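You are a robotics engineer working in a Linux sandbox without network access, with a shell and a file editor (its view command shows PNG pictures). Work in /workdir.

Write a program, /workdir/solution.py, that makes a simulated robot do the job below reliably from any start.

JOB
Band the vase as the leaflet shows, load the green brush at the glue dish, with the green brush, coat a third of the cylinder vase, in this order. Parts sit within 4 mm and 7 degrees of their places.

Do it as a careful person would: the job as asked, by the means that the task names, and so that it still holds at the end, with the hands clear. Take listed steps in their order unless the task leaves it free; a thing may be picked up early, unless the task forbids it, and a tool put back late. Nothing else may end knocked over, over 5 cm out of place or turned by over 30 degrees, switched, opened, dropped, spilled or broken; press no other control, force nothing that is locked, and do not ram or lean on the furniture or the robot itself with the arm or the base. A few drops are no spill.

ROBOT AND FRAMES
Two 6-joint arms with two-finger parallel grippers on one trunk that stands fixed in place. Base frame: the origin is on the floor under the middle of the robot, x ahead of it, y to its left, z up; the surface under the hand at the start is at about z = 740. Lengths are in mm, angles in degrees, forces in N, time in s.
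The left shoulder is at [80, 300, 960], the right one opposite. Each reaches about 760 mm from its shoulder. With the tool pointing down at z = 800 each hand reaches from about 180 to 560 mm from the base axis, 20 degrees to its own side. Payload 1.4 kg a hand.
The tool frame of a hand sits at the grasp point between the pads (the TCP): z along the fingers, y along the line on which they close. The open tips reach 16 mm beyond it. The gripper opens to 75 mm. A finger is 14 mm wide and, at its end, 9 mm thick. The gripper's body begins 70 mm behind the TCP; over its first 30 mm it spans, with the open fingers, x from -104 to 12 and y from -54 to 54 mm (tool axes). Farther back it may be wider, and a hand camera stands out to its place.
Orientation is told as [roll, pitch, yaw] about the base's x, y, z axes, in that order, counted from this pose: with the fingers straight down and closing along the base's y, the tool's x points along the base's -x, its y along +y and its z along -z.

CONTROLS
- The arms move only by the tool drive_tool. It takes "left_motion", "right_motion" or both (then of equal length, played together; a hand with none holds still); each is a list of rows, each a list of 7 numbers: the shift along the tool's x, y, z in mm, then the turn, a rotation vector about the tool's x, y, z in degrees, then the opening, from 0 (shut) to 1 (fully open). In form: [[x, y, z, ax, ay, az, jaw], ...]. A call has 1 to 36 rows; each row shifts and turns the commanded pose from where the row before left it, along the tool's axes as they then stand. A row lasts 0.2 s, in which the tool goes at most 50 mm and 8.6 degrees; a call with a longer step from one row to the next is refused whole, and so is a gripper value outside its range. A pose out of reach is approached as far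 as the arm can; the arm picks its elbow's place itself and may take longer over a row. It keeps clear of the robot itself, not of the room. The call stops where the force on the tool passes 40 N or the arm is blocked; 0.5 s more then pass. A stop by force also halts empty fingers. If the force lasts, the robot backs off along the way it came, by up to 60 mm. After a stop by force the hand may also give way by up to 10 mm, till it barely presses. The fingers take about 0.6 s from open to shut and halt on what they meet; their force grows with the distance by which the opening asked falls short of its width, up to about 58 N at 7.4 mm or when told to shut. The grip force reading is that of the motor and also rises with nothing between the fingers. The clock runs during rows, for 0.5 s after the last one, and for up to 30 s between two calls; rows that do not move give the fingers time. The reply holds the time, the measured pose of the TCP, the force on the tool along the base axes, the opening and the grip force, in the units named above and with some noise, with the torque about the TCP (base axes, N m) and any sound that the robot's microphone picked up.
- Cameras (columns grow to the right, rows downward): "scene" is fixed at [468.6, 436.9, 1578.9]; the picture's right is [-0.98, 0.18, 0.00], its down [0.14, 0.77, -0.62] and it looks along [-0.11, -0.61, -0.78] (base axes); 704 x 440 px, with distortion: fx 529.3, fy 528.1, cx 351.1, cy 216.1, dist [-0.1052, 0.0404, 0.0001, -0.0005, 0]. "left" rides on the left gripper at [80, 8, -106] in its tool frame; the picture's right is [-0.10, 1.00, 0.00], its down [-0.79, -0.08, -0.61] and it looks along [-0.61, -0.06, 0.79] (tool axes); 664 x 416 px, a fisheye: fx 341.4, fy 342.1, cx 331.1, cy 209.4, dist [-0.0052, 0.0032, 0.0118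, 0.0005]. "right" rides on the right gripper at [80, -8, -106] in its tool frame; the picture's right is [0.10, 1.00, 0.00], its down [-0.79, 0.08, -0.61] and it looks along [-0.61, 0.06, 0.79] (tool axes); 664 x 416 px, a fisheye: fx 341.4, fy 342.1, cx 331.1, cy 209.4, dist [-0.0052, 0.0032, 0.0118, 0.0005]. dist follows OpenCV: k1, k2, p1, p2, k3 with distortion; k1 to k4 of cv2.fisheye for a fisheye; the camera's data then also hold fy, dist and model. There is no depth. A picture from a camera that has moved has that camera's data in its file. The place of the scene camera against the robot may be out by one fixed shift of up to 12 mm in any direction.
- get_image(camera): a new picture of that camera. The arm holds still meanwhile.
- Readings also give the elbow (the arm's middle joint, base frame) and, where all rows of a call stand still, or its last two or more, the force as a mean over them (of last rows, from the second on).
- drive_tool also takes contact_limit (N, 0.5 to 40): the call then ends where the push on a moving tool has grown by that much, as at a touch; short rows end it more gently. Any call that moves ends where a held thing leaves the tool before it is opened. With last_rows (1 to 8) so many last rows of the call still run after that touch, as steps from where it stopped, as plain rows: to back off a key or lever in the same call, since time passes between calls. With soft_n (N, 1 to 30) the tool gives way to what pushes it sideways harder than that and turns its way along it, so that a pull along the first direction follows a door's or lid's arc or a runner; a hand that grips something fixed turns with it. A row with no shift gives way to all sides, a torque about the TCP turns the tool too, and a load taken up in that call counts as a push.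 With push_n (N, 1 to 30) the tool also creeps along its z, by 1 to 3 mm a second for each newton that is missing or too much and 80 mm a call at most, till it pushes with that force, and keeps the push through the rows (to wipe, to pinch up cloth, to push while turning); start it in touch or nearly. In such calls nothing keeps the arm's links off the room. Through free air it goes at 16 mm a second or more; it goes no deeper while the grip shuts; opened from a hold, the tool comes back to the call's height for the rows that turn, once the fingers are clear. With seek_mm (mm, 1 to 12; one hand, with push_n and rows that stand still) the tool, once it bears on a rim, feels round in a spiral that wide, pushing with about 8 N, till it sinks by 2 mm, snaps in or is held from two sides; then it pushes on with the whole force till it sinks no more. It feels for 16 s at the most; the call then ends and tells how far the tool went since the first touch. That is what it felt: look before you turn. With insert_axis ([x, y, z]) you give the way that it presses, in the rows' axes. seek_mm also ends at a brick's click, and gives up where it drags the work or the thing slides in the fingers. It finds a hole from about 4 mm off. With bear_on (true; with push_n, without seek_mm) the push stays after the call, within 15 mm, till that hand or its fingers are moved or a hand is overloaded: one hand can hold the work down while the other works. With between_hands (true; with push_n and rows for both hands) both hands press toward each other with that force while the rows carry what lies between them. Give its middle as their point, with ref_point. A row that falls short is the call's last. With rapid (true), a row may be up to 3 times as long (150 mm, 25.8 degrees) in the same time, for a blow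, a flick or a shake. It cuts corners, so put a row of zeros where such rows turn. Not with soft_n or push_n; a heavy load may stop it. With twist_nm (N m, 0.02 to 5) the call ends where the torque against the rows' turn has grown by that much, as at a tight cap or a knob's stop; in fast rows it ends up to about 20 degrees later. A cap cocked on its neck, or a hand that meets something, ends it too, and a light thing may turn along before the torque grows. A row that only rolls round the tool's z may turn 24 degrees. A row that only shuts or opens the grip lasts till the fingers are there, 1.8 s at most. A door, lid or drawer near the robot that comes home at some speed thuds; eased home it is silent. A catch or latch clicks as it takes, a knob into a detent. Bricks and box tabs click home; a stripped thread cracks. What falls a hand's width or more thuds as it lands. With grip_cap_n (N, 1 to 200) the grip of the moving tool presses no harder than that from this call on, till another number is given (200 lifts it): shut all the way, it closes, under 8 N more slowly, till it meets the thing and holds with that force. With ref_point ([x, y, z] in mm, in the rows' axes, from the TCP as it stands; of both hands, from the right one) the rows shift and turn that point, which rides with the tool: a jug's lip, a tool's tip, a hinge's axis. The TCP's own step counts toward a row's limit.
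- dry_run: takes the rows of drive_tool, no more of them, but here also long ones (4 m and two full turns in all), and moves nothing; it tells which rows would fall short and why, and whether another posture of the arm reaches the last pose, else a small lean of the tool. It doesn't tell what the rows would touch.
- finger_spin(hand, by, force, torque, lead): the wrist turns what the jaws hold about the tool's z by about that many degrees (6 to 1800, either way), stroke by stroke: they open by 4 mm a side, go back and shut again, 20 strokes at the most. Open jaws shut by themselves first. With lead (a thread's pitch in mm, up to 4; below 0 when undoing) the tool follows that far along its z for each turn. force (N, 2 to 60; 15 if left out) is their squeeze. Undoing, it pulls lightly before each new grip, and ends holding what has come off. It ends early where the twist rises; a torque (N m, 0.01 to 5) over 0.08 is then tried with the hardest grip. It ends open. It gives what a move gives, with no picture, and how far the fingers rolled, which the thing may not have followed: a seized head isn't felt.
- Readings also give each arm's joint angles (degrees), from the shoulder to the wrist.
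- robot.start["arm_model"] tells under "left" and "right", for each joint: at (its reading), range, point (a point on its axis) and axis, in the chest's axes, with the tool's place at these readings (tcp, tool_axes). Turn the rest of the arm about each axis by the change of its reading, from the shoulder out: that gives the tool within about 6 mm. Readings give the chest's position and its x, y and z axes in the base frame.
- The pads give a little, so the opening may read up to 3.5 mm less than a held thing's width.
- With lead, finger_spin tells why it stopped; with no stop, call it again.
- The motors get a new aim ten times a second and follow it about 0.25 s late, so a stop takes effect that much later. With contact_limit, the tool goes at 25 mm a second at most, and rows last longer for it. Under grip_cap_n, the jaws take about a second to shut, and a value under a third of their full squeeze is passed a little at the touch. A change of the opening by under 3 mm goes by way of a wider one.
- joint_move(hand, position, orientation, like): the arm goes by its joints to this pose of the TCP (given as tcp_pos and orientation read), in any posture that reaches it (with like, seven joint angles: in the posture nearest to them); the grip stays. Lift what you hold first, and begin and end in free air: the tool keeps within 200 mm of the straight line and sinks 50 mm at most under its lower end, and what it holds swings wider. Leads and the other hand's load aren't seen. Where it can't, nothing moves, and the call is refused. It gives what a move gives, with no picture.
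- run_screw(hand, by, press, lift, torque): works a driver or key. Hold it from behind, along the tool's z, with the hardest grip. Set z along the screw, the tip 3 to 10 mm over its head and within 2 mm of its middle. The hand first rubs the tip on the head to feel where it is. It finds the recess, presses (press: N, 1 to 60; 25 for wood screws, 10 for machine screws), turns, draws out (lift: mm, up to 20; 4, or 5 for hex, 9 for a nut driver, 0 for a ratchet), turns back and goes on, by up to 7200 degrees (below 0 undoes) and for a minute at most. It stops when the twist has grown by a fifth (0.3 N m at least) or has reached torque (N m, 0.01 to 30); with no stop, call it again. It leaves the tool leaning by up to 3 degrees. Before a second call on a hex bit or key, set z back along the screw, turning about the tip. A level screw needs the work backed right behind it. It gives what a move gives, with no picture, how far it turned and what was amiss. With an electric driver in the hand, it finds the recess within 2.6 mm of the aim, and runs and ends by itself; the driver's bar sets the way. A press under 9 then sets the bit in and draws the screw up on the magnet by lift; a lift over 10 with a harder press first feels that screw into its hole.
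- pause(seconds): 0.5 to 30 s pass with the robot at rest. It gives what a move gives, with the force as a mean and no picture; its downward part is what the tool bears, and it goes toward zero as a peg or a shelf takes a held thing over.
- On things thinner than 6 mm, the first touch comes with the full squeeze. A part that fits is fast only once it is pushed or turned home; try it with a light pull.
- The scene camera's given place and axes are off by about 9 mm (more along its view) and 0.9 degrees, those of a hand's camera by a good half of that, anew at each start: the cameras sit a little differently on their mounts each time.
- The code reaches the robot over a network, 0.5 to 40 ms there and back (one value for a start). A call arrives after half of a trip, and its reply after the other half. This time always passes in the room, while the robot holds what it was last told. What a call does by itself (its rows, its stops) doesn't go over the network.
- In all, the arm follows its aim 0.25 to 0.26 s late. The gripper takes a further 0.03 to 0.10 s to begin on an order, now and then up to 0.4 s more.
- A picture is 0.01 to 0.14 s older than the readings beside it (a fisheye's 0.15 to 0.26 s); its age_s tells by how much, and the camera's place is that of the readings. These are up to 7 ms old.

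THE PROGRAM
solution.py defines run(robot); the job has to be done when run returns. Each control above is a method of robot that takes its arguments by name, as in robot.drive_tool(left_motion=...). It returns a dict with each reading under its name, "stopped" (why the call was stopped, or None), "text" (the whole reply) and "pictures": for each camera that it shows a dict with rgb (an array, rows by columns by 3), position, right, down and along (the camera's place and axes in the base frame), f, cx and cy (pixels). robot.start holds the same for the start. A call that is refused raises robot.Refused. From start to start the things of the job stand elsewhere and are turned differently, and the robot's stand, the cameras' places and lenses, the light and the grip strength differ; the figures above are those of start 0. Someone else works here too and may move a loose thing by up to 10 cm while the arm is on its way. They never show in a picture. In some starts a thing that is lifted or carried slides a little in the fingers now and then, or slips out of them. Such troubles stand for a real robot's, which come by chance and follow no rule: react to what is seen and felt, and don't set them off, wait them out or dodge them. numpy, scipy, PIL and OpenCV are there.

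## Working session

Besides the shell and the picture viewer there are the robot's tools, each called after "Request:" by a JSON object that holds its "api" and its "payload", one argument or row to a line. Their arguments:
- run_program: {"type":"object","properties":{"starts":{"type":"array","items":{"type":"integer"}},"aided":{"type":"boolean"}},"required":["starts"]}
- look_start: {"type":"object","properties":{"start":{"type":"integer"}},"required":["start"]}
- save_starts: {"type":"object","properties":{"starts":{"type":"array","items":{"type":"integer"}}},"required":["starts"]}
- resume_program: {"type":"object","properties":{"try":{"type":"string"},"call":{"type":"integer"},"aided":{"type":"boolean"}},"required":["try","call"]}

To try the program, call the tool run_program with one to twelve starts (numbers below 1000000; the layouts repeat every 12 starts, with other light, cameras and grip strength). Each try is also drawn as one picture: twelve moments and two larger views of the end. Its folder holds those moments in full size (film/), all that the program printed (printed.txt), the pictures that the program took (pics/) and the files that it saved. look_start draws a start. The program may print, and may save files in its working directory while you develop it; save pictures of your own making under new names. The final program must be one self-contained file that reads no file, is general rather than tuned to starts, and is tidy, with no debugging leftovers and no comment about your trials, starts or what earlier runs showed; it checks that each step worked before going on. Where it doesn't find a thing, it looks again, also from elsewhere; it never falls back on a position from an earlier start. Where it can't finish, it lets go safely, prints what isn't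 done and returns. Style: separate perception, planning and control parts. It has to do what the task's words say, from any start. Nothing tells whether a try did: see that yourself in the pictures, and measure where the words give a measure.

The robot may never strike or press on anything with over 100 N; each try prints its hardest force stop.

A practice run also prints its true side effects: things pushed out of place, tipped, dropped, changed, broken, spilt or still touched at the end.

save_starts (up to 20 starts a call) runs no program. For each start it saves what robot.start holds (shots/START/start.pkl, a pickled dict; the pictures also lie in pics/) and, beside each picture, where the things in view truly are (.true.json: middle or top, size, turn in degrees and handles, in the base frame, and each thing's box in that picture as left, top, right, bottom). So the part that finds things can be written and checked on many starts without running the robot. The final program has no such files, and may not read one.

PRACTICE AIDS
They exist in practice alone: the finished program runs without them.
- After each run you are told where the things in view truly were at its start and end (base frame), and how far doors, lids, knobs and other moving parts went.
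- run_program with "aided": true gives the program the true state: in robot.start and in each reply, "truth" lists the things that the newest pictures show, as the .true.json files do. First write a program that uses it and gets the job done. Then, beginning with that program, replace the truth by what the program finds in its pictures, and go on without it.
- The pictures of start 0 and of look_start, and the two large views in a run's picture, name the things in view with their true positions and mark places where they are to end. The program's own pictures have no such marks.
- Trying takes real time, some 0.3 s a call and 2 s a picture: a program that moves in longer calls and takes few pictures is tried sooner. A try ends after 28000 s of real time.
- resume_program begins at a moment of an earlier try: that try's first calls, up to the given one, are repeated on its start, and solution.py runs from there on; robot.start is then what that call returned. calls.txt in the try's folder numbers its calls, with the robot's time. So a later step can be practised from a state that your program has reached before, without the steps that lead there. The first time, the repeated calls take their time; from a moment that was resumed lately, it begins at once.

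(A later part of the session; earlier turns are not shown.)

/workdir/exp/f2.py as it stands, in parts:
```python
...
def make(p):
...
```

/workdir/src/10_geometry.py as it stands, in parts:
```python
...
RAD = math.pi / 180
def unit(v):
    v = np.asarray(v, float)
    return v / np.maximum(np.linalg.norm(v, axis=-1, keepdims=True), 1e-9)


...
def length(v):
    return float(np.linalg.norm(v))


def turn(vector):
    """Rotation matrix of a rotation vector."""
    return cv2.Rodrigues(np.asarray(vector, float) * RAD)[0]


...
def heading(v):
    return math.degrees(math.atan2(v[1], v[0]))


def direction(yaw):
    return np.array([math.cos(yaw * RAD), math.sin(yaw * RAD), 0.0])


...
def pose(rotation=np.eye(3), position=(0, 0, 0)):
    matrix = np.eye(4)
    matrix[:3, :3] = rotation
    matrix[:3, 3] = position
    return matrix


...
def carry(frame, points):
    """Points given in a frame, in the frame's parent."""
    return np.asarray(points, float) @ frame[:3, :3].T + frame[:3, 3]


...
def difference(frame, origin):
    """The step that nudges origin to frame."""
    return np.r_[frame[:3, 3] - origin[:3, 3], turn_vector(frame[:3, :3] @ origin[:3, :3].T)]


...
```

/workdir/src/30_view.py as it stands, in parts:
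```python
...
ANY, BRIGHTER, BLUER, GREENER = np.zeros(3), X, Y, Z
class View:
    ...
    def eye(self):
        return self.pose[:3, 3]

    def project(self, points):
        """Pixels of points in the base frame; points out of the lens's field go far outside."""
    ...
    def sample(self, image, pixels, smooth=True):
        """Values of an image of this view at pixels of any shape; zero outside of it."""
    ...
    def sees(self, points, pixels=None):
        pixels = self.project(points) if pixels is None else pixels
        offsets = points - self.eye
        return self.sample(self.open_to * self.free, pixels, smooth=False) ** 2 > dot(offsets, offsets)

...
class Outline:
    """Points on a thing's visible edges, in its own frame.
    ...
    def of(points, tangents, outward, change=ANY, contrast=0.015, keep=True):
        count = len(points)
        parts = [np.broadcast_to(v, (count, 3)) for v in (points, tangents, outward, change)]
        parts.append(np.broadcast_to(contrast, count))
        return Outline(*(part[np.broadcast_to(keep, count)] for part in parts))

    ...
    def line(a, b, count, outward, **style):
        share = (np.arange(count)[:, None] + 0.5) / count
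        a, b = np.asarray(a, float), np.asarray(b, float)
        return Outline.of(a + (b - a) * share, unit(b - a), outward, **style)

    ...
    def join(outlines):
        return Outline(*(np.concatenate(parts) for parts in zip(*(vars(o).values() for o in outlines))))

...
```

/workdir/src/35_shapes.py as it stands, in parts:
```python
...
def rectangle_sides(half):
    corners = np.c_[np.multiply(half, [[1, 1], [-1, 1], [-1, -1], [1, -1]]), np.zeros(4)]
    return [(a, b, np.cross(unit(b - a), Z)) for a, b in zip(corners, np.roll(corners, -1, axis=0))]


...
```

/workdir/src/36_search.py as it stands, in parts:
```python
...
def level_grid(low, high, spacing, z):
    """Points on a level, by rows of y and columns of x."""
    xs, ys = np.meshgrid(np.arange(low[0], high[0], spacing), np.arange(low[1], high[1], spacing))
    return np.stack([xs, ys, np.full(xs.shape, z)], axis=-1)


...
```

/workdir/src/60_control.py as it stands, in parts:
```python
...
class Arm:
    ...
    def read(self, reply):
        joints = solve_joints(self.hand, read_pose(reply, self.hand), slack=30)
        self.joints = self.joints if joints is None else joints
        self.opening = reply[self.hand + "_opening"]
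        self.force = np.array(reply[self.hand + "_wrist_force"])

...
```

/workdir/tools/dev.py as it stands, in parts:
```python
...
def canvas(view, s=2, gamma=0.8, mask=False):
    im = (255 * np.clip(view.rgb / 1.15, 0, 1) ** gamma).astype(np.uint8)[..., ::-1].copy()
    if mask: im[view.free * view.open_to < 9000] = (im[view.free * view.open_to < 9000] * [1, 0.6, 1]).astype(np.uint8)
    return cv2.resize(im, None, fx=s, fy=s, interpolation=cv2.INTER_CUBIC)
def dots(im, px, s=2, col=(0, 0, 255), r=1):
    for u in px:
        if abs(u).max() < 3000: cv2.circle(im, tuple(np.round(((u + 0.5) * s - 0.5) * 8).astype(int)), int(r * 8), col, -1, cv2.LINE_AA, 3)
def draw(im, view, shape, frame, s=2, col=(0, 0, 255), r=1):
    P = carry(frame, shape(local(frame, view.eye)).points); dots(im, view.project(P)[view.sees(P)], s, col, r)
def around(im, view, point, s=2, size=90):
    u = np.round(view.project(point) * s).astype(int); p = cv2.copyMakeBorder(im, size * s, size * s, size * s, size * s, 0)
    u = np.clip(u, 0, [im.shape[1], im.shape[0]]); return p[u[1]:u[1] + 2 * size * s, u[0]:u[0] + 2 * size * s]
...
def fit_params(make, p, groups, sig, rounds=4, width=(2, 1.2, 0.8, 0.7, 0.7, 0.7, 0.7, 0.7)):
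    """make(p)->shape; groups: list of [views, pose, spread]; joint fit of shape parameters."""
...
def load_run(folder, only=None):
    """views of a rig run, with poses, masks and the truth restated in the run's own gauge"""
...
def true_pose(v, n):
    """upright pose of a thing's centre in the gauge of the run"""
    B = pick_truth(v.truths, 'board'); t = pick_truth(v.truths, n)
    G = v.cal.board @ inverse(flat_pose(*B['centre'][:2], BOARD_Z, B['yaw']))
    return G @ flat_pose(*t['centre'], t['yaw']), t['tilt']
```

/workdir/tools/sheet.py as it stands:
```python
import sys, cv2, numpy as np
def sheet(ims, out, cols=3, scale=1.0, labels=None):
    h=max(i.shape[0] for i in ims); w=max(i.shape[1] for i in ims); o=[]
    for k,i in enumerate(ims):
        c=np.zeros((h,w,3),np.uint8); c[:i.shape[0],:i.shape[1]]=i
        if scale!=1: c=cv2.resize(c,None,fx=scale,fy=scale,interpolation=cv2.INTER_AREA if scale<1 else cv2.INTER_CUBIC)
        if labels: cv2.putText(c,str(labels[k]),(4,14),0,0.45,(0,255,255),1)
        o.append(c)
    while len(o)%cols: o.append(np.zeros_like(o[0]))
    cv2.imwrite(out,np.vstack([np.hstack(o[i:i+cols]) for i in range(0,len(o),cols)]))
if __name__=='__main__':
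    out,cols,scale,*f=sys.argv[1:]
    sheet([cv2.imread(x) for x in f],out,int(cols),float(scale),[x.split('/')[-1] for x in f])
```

```bash
cd /workdir && cat >> /tmp/shapes_dev.py <<'EOF'

def brush(p, x=None):
    r0, r1, r2, r3, r4, w1, w2, w3, t1, t2, t3, xa, xb, xc = p
    def side_lines(eye, stations, counts, **style):
        lines = []
        for sign in (-1, 1):
            normal = sign * unit(np.cross(X, eye))
            stations = np.array(stations, float); half = np.c_[np.zeros(len(stations)), stations[:, 1:]]
            corners = stations[:, :1] * X + half * unit(half * normal)
            lines += [Outline.line(a, b, n, normal, **style) for a, b, n in zip(corners, corners[1:], counts)]
        return lines
    def shape(eye):
        lines = side_lines(eye, [(-104, r0, r0), (-70, r1, r1), (-30, r2, r2), (10, r3, r3), (39, r4, r4)], (7, 8, 8, 6), change=-GREENER, contrast=0.012)
        lines += side_lines(eye, [(44, r4, r4), (79, w1, t1), (93, w2, t2), (105, w3, t3)], (8, 4, 4), change=BLUER, contrast=0.025)
        across = unit(np.cross(X, eye)); toward = np.cross(across, X)
        lines.append(Outline.line((xc, -7, 0), (xc, 7, 0), 5, X, change=BLUER, contrast=0.025))
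        lines.append(Outline.line(xa * X - across, xa * X + across, 2, -X, change=-GREENER, contrast=0.012))
        lines.append(Outline.line(xb * X - 2.5 * across + 4.4 * toward, xb * X + 2.5 * across + 4.4 * toward, 4, X, change=-BLUER, contrast=0.025))
        return Outline.join(lines)
    return shape

def dish(p):
    hx, hy, r, z = p
    def shape(eye):
        style = dict(change=-unit(BLUER + 0.25 * BRIGHTER), contrast=0.012); lines = []
        for a, b, outward in rectangle_sides(np.array([hx, hy]) - r):
            lines.append(Outline.line(a + r * outward + z * Z, b + r * outward + z * Z, 20 if abs(outward[0]) > .5 else 8, outward, **style))
            corner = np.array([direction(heading(outward) + t) for t in (15, 45, 75)])
            lines.append(Outline.of(b + r * corner + z * Z, np.cross(Z, corner), corner, **style))
        return Outline.join(lines)
    return shape
EOF
cat > /tmp/v6.py <<'EOF'
exec(open('/workdir/tools/dev.py').read()); exec(open('/tmp/shapes_dev.py').read())
name = sys.argv[1]; make, p0 = dict(brush=(brush, [2, 4.3, 5.7, 5.8, 5, 10, 10.5, 10, 3, 3, 1, -106, 41, 106]), dish=(dish, [25.5, 57, 12, 9.5]))[name]
groups = []
for i in range(36, 48):
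    vs, C = load_run(f'/workdir/runs/021_start{i}', lambda s: s['label'] in (name, 'lipped', 'pedestal', 'vase') and s['cam'] != 'scene' and s['ok'])
    F, tilt = true_pose(vs[-1], name)
    vs = [v for v in vs if v.label == name] + [v for v in vs if v.label != name and v.sees(F[:3, 3]) and length(v.eye - F[:3, 3]) < 330]
    if not vs: continue
    if name == 'dish': F[2, 3] = 740; groups.append([vs, F, [2, 2, .5, .2, .2, 1]])
    else: groups.append([vs, F, [1.5, 1.5, 1, 2, 2, 1]])
p, poses = fit_params(make, p0, groups, 1.5, 4)
ims = []
for g, P in zip(groups, poses):
    v = g[0][0]; s = int(sys.argv[3]); im = canvas(v, s, 0.9); draw(im, v, make(p), P, s); ims.append(around(im, v, P[:3, 3], s, int(sys.argv[2])))
    print(len(g[0]), difference(P, g[1]))
sheet(ims[:8], '/tmp/s.png', 4)
EOF
python /tmp/v6.py dish 100 2; cp /tmp/s.png /tmp/s1.png; python /tmp/v6.py brush 130 2
```

```text
0 support [0.32 0.37 0.42 0.47] [25.51 57.14 13.57 10.55]
1 support [0.34 0.37 0.44 0.49] [25.54 57.24 14.62 10.83]
2 support [0.36 0.39 0.44 0.49] [25.6  57.27 15.2  10.85]
3 support [0.38 0.4  0.44 0.5 ] [25.65 57.27 15.59 10.88]
2 [ 4.03 -0.64 -0.54  0.01  0.01  0.59]
1 [ 1.91  3.11  0.22  0.02  0.07 -1.18]
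1 [-4.65  0.08 -0.   -0.03 -0.07  1.03]
2 [ 3.41  0.41 -1.06 -0.05  0.    0.33]
2 [ 2.74 -0.34  0.03 -0.07  0.02  0.4 ]
2 [2.28 0.29 0.21 0.15 0.07 0.31]
1 [-0.92  1.56  0.2   0.02 -0.03 -0.03]
1 [-2.74 -0.41  0.37 -0.1  -0.38  0.09]
1 [-0.04 -2.24  0.75 -0.03 -0.34 -0.54]
2 [ 1.16  3.14 -0.13  0.19  0.   -0.57]
1 [ 0.22  3.09  0.32 -0.14 -0.06 -0.63]
0 support [0.43 0.44 0.52 0.6 ] [   2.09    3.61    4.92    5.52    4.73    9.75   10.81    9.79    1.48    2.35    0.69 -106.73   41.19  104.38]
1 support [0.55 0.64 0.71 0.83] [   2.11    3.53    4.79    5.49    4.68    9.6    10.84    9.77    1.11    2.13    0.71 -106.77   41.61  104.2 ]
2 support [0.57 0.65 0.72 0.82] [   2.11    3.48    4.78    5.5     4.67    9.54   10.87    9.82    1.77    2.21    0.8  -106.52   41.89  104.43]
3 support [0.57 0.65 0.72 0.82] [   2.12    3.45    4.77    5.5     4.68    9.52   10.9     9.84    1.74    2.17    0.75 -106.45   42.01  104.54]
3 [-0.04 -1.48  1.53  0.35  0.48 -0.16]
2 [-2.03 -0.44  0.83  0.37  0.47 -0.33]
3 [ 0.43 -2.4   1.91 -0.1  -0.95  0.15]
1 [-0.48  0.43 -0.93  0.88 -0.55 -0.06]
2 [ 0.46  1.7  -0.18 -2.57  1.3  -0.89]
1 [ 3.31  1.12  0.95 -0.84 -0.99  0.35]
2 [-2.09  0.37  2.68  0.75  0.83 -0.28]
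1 [-1.17  0.63 -1.11  0.89 -1.1  -0.1 ]
1 [ 0.32  0.74 -0.23 -3.53  2.1   1.17]
3 [-2.61  1.94  0.44  1.67  0.86 -0.66]
2 [-3.46  0.12  3.74 -1.66  0.28  0.15]
2 [-2.38 -2.15  3.55  0.15  0.14 -0.02]
```

View /tmp/s1.png

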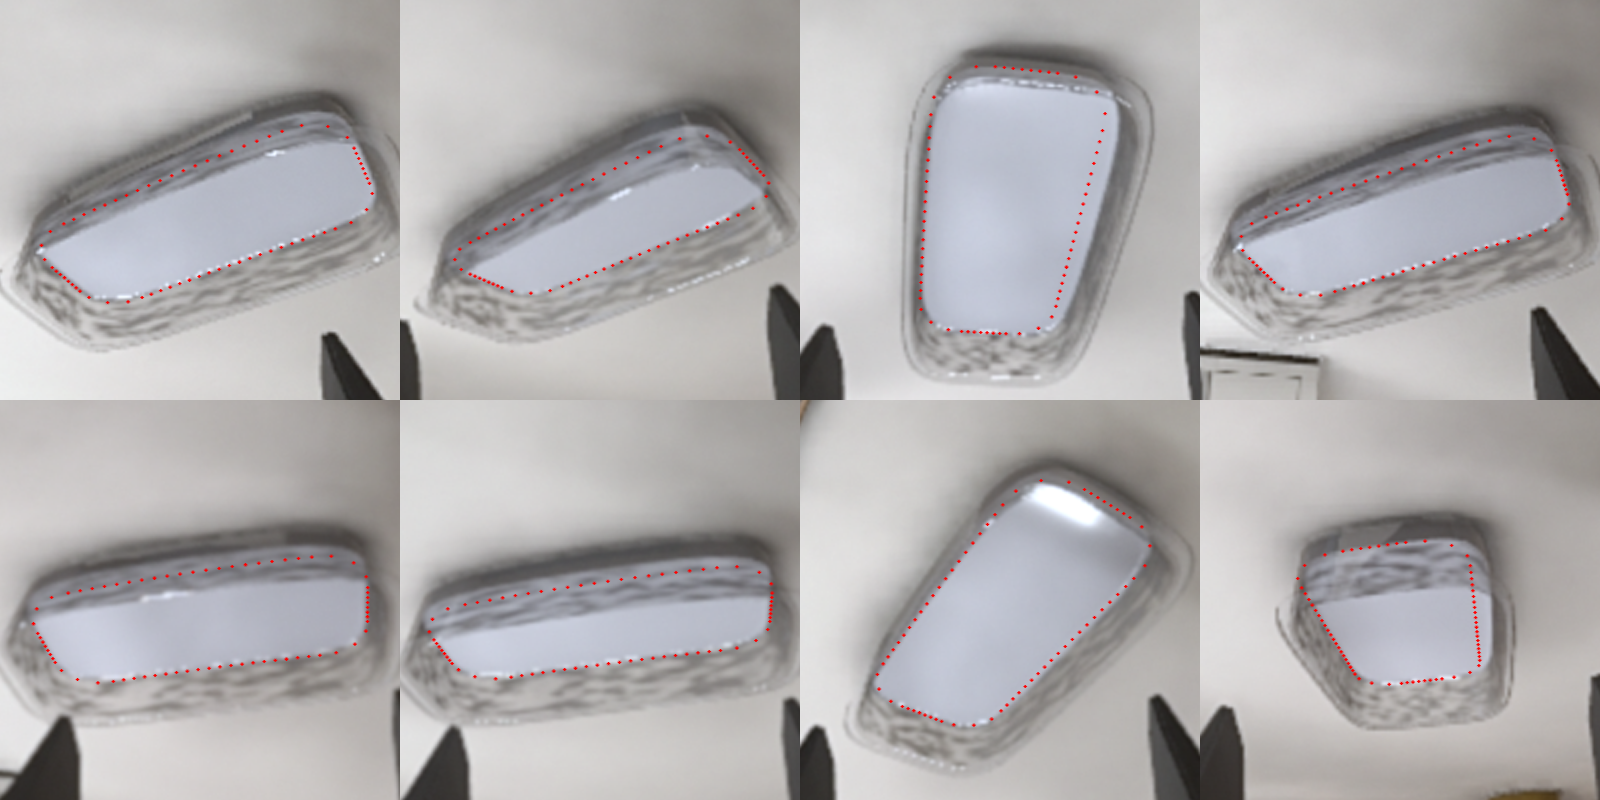

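View /tmp/s.png

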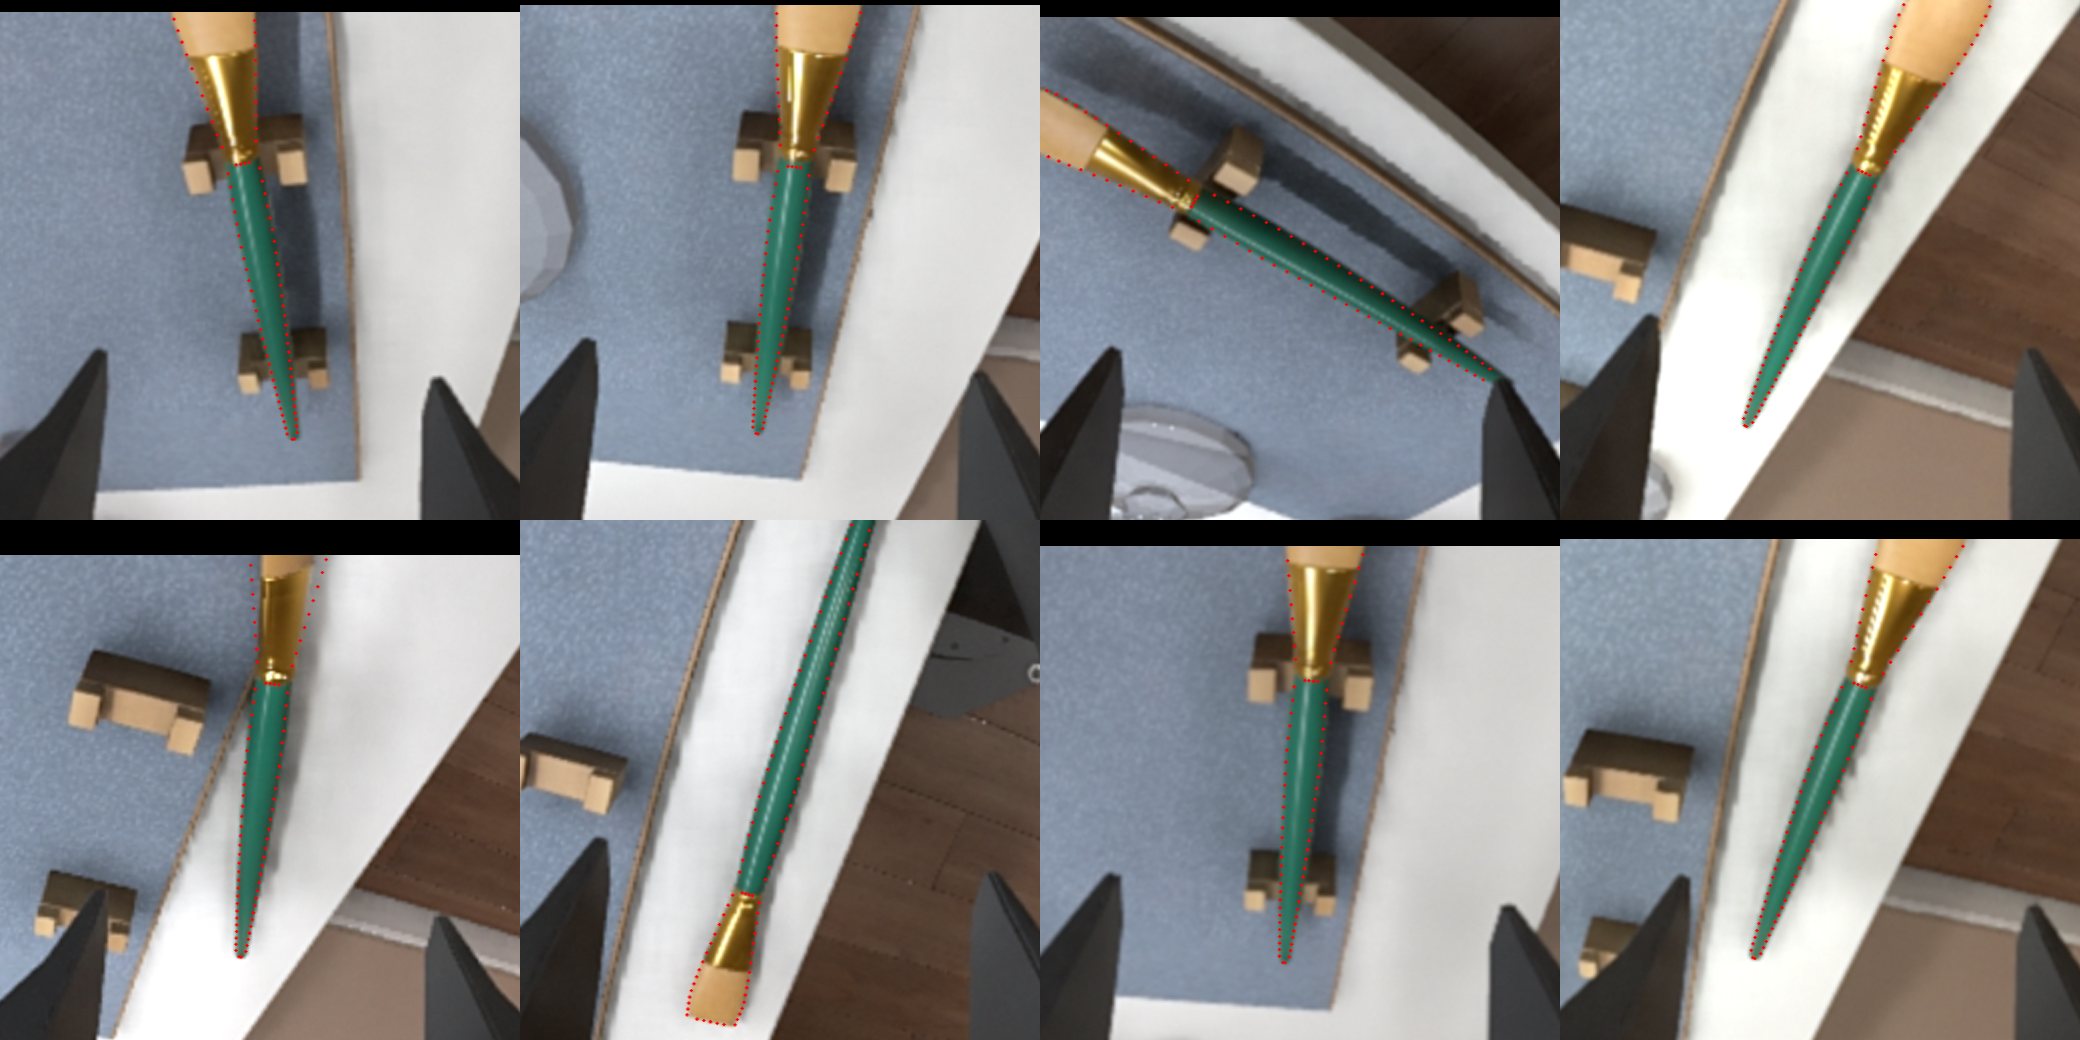

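```bash
cd /workdir && sed -i 's/\[25.5, 57, 12, 9.5\]/[28.5, 59, 14, 8.5]/' /tmp/v6.py && python /tmp/v6.py dish 100 2; cp /tmp/s.png /tmp/s1.png; cat > /tmp/v7.py <<'EOF'
exec(open('/workdir/tools/dev.py').read())
ims = []
for i in (38, 41):
    vs, C = load_run(f'/workdir/runs/021_start{i}', lambda s: s['label'] == 'survey')
    F, _ = true_pose(vs[-1], 'leaflet'); F[2, 3] = 740
    c = np.array([(-210, -96, 0), (210, -96, 0), (210, 96, 265), (-210, 96, 265)], float)
    for v in (vs[0], vs[2], vs[4]):
        im = canvas(v, 1, 1.3); P = carry(F, np.vstack([np.linspace(a, b, 20) for a, b in zip(c, np.roll(c, 1, 0))])); dots(im, v.project(P), 1); ims.append(im)
sheet(ims, '/tmp/s.png', 3)
EOF
python /tmp/v7.py
```

```text
0 support [0.33 0.38 0.48 0.55] [28.57 58.38 17.02  9.56]
1 support [0.42 0.45 0.56 0.63] [28.64 57.93 18.17  9.81]
2 support [0.46 0.51 0.58 0.7 ] [28.7  57.78 18.35  9.82]
3 support [0.48 0.52 0.61 0.72] [28.75 57.69 18.39  9.65]
2 [ 2.09 -0.3  -0.73 -0.01 -0.16  0.09]
1 [ 0.14  1.54  0.37  0.07 -0.15 -0.43]
1 [-2.85  2.79  0.12  0.01  0.01  1.02]
2 [ 1.    0.45 -0.61 -0.05 -0.14 -0.12]
2 [ 0.8   0.3   0.21  0.09 -0.16  0.32]
2 [ 1.15 -0.02 -0.26  0.01 -0.27  0.06]
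1 [-0.6   0.69 -0.04  0.06  0.01  0.56]
1 [-0.63  1.74  0.19 -0.05 -0.06 -0.02]
1 [ 2.83 -1.57 -0.33  0.17 -0.06 -0.66]
2 [-0.1   2.42 -0.19  0.14  0.19  0.71]
1 [-0.07  0.83 -0.15 -0.2  -0.01  0.34]
```

View /tmp/s.png

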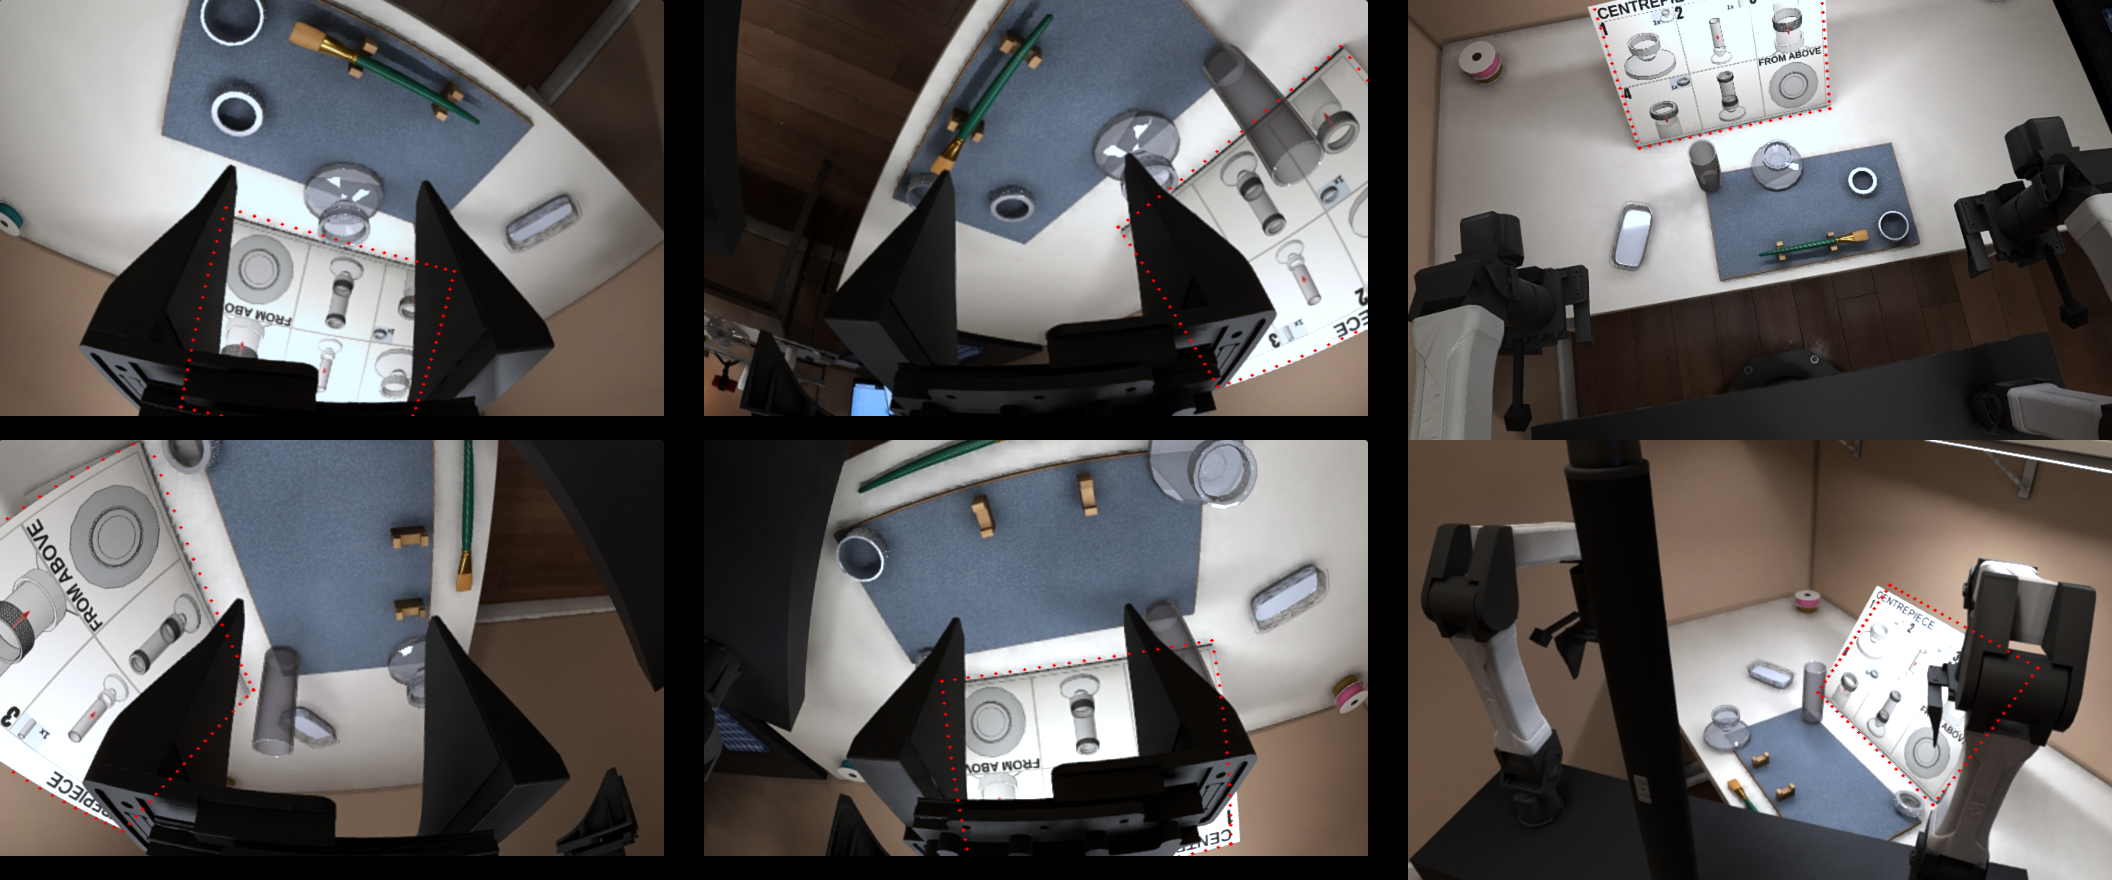

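```bash
cd /workdir && cat > /tmp/v7.py <<'EOF'
exec(open('/workdir/tools/dev.py').read())
ims = []
for i, k in ((38, 4), (41, 0), (36, 2), (38, 2), (40, 4), (39, 4)):
    vs, C = load_run(f'/workdir/runs/021_start{i}', lambda s: s['label'] == 'survey')
    v = vs[k]; F, _ = true_pose(v, 'leaflet'); F[2, 3] = 740
    L = F @ pose(turn(63 * X), (0, -95, 0))
    g = level_grid((-240, -30), (240, 330), 0.75, 0)[::-1]
    im = (255 * np.clip(v.sample(v.rgb, v.project(carry(L, g))) / 1.1, 0, 1) ** 1.5).astype(np.uint8)[..., ::-1].copy()
    cv2.rectangle(im, (40, 44), (600, 440), (0, 0, 255), 1); ims.append(im)
sheet(ims, '/tmp/s.png', 3)
EOF
python /tmp/v7.py
```

```text
(no output)
```

View /tmp/s.png

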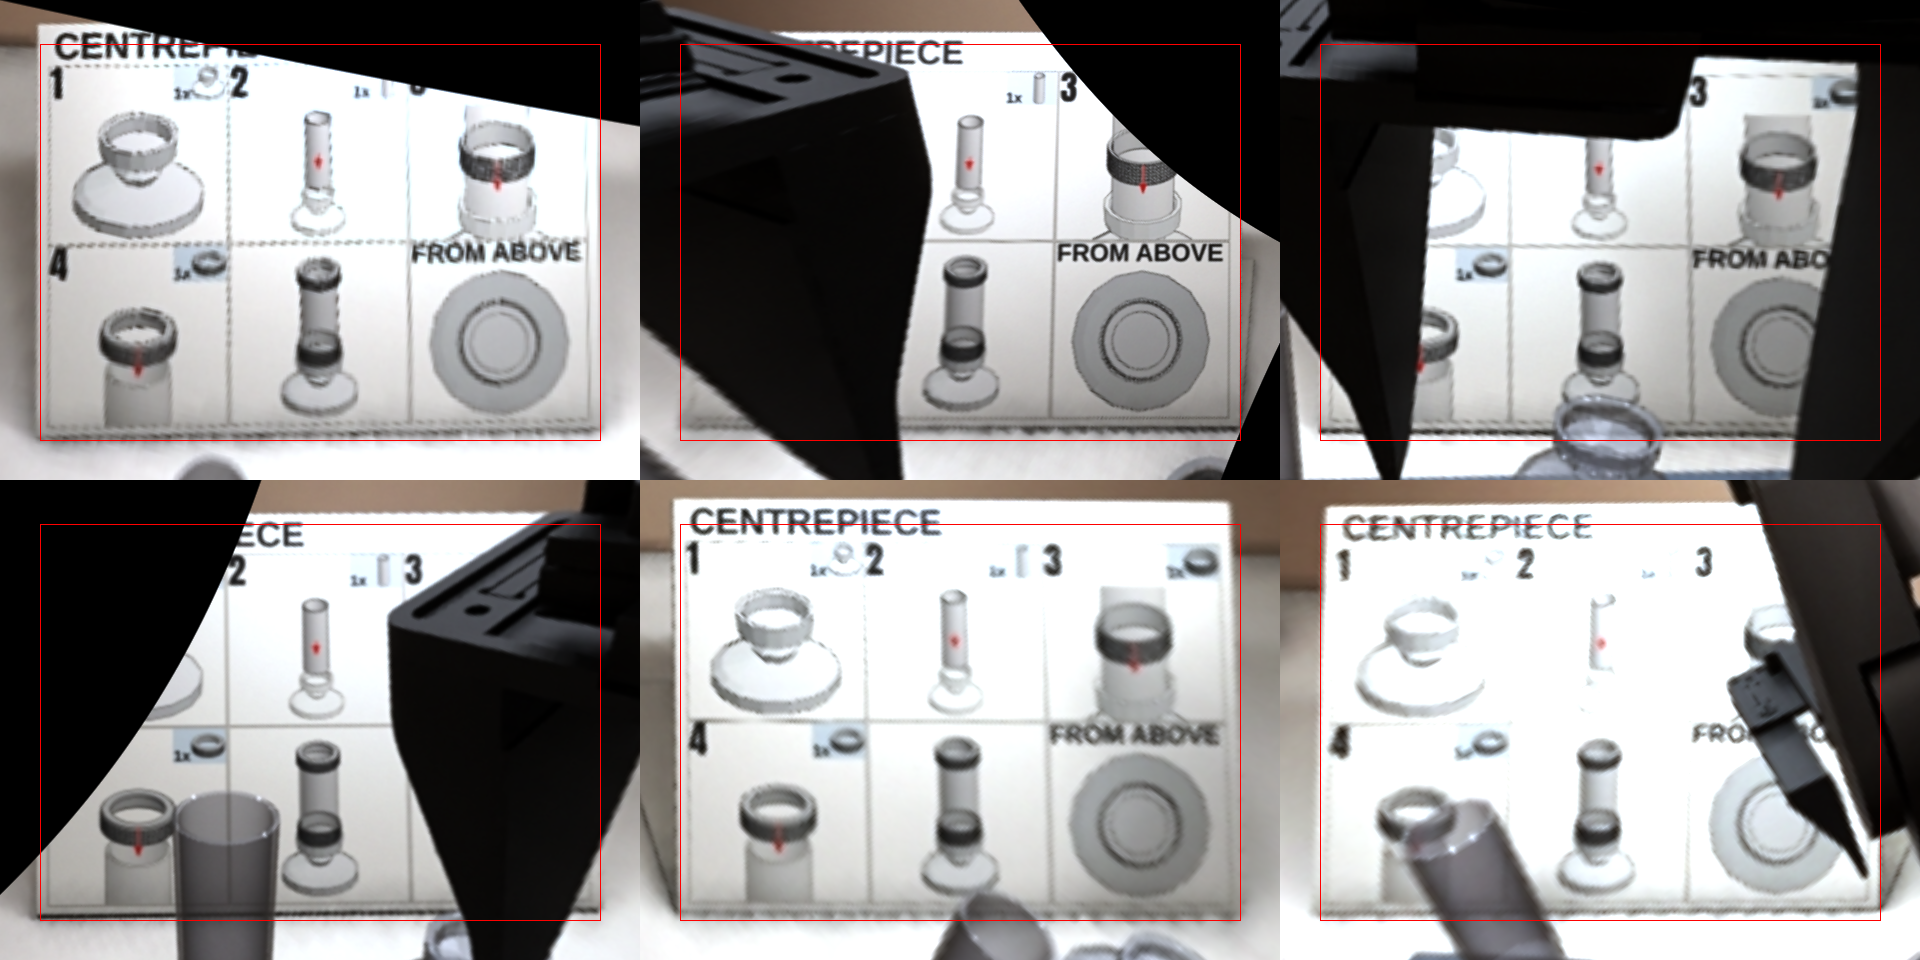

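```bash
cd /workdir && cat >> src/35_shapes.py <<'EOF'

NEAR, FAR, ROUND = (0, 80), (80, 180), (0, 180)


def circle(eye, radius, z, count, arc=ROUND, **style):
    """A circle about z, or the part of it that lies between two angles from the eye's side."""
    turns = (np.arange(count) + 0.5) / count * 360 - 180
    angles = (heading(eye) + turns[(abs(turns) >= arc[0]) & (abs(turns) <= arc[1])]) * RAD
    outward = np.c_[np.cos(angles), np.sin(angles), np.zeros(len(angles))]
    return Outline.of(radius * outward + z * Z, np.cross(Z, outward), outward, **style)


def flanks(eye, radius, bottom, top, count, **style):
    """The two lines along which the eye grazes a cylinder about z."""
    spread = math.degrees(math.acos(min(radius / max(math.hypot(eye[0], eye[1]), 1e-6), 1)))
    sides = [direction(heading(eye) + sign * spread) for sign in (-1, 1)]
    return Outline.join(Outline.line(radius * side + bottom * Z, radius * side + top * Z, count, side, keep=spread > 45, **style)
                        for side in sides)


def elevation_of(eye, z):
    return math.degrees(math.atan2(eye[2] - z, math.hypot(eye[0], eye[1])))


def band_shape(height, rim, bore):
    def shape(eye):
        above = elevation_of(eye, height)
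        return Outline.join([
            flanks(eye, 29.5, 2, height - 2, 4 if above > 25 else 8, contrast=0.025),
            circle(eye, 29.5, 0, 36, NEAR, contrast=0.02, keep=above < 68),
            circle(eye, rim, height, 44, NEAR, change=-BRIGHTER, contrast=0.03, keep=above > 8),
            circle(eye, rim, height, 44, FAR, contrast=0.03, keep=above > 8),
            circle(eye, bore, height, 44, change=BRIGHTER, contrast=0.03, keep=above > 14)])
    return shape


def vase_shape(eye):
    above = elevation_of(eye, 145)
    return Outline.join([
        flanks(eye, 25.1, 3, 142, 24, change=unit(BRIGHTER + BLUER), contrast=0.02),
        circle(eye, 24.6, 0, 40, NEAR if elevation_of(eye, 0) > 0 else FAR, contrast=0.015),
        circle(eye, 25.2, 145, 40, FAR if above > 0 else NEAR, contrast=0.015),
        circle(eye, 24.8, 145, 40, NEAR, change=-BRIGHTER, contrast=0.012, keep=above > 8)])


def pedestal_shape(eye):
    above = elevation_of(eye, 64)
    return Outline.join([
        circle(eye, 51.6, 0, 64, NEAR, contrast=0.015),
        circle(eye, 51.5, 5.9, 64, (80, 125), contrast=0.015),
        flanks(eye, 31.0, 50, 62, 4, contrast=0.015),
        circle(eye, 30.1, 47.7, 30, NEAR, change=BRIGHTER, contrast=0.012),
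        circle(eye, 31.2, 64, 44, FAR, contrast=0.015, keep=above > 5),
        circle(eye, 31.2, 64, 44, NEAR, change=-BRIGHTER, contrast=0.012, keep=above > 12),
        circle(eye, 25.1, 64, 44, FAR, change=BRIGHTER, contrast=0.015, keep=above > 18),
        circle(eye, 26.1, 50.6, 44, (115, 180), change=-BRIGHTER, contrast=0.015, keep=above > 25)])


HANDLE = np.array([(-104, 2.1, 2.1), (-70, 3.5, 3.5), (-30, 4.8, 4.8), (10, 5.5, 5.5), (39, 4.7, 4.7)])
FERRULE = np.array([(44, 4.7, 4.7), (79, 9.5, 2.2)])
BRISTLES = np.array([(79, 9.5, 2.2), (93, 10.9, 2.2), (104, 9.9, 0.8)])
BRUSH_TIP, BRUSH_HALF_WIDTH = 106.0, 10.0


def brush_shape(eye, loaded=False):
    """The brush, with x toward its bristles and z across their flat face; glue takes their colour away."""
    across = unit(np.cross(X, eye))
    green, gold = dict(change=-GREENER, contrast=0.012), dict(change=BLUER, contrast=0.025)
    hair = dict(contrast=0.02) if loaded else gold
    collar = 42 * X + 4.4 * np.cross(across, X)
    lines = [Outline.line(-106.4 * X - across, -106.4 * X + across, 2, -X, **green),
             Outline.line(collar - 2.5 * across, collar + 2.5 * across, 4, X, change=-BLUER, contrast=0.025),
             Outline.line((104.5, -7, 0), (104.5, 7, 0), 5, X, keep=abs(across[1]) > 0.4, **hair)]
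    for stations, counts, style in ((HANDLE, (7, 8, 8, 6), green), (FERRULE, (8,), gold), (BRISTLES, (4, 4), hair)):
        half = stations * [0, 1, 1]
        for outward in (across, -across):
            corners = stations * X + half * unit(half * outward)
            lines += [Outline.line(a, b, count, outward, **style) for a, b, count in zip(corners, corners[1:], counts)]
    return Outline.join(lines)


GLUE_HALF, GLUE_CORNER, GLUE_LEVEL = np.array([28.7, 57.7]), 18.4, 9.6
DISH_HALF, DISH_HEIGHT = np.array([32.0, 64.0]), 26.0


def dish_shape(eye):
    """The edge of the glue, which is bluer than the glass around it."""
    style = dict(change=-unit(BLUER + 0.25 * BRIGHTER), contrast=0.012)
    lines = []
    for a, b, outward in rectangle_sides(GLUE_HALF - GLUE_CORNER):
        corner = np.array([direction(heading(outward) + angle) for angle in (12, 34, 56, 78)])
        out = GLUE_CORNER * outward + GLUE_LEVEL * Z
        lines += [Outline.line(a + out, b + out, round(length(b - a) / 4), outward, **style),
                  Outline.of(b + GLUE_CORNER * corner + GLUE_LEVEL * Z, np.cross(Z, corner), corner, **style)]
    return Outline.join(lines)


LEAFLET_HALF_WIDTH, LEAFLET_LENGTH = 210.0, 297.0
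LEAFLET_SHEET = pose(turn(62 * X), (0, 0, 3))


def leaflet_shape(eye):
    """The sheet's edges, its ruled lines and its one large round figure; the frame is under its lower edge."""
    w, h = LEAFLET_HALF_WIDTH, LEAFLET_LENGTH
    lines = [Outline.line((-w, 0, 0), (w, 0, 0), 40, -Y, change=-BRIGHTER, contrast=0.03),
             Outline.line((-w, h, 0), (w, h, 0), 20, Y, change=-BRIGHTER, contrast=0.03),
             Outline.line((-200, 138, 0), (200, 138, 0), 30, Y, contrast=0.015),
             *(Outline.line((x, 8, 0), (x, 265, 0), 20, X, contrast=0.015) for x in (-w, -68, 68, w))]
    figure = circle(X, 51.5, 0, 30, change=BRIGHTER, contrast=0.03)
    sheet = Outline.join([*lines, replace(figure, points=figure.points + (135, 66, 0))])
    slant = LEAFLET_SHEET[:3, :3].T
    return replace(sheet, points=carry(LEAFLET_SHEET, sheet.points), tangents=sheet.tangents @ slant, outward=sheet.outward @ slant)
EOF
cat > /tmp/v8.py <<'EOF'
exec(open('/workdir/tools/dev.py').read())
def make(p):
    a, y0, z0, mid, cy = p; S = pose(turn(a * X), (0, y0, z0)); w, h = 210, 297
    lines = [Outline.line((-w, 0, 0), (w, 0, 0), 40, -Y, change=-BRIGHTER, contrast=0.03), Outline.line((-w, h, 0), (w, h, 0), 20, Y, change=-BRIGHTER, contrast=0.03), Outline.line((-200, mid, 0), (200, mid, 0), 30, Y, contrast=0.015), *(Outline.line((x, 8, 0), (x, 265, 0), 20, X, contrast=0.015) for x in (-w, -68, 68, w))]
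    f = circle(X, 51.5, 0, 30, change=BRIGHTER, contrast=0.03); s = Outline.join([*lines, replace(f, points=f.points + (135, cy, 0))]); R = S[:3, :3].T
    o = replace(s, points=carry(S, s.points), tangents=s.tangents @ R, outward=s.outward @ R); return lambda eye: o
groups = []
for i in range(36, 48):
    vs, C = load_run(f'/workdir/runs/021_start{i}', lambda s: s['label'] != 'survey' and s['ok'])
    F, _ = true_pose(vs[-1], 'leaflet'); F[2, 3] = 740; groups.append([vs, F, [1.5, 1.5, .3, .1, .1, .5]])
p, poses = fit_params(make, [62, -92, 3, 140, 68], groups, [1, 3, 3, 3, 3], 4)
EOF
python /tmp/v8.py
```

```text
0 support [0.38 0.4  0.51 0.56] [ 61.44 -93.07   5.54 139.7   66.03]
1 support [0.44 0.51 0.56 0.57] [ 61.26 -93.84   6.22 139.75  65.12]
2 support [0.44 0.52 0.57 0.6 ] [ 61.14 -94.05   6.44 139.83  64.69]
3 support [0.44 0.53 0.58 0.62] [ 61.05 -94.15   6.52 139.88  64.44]
```

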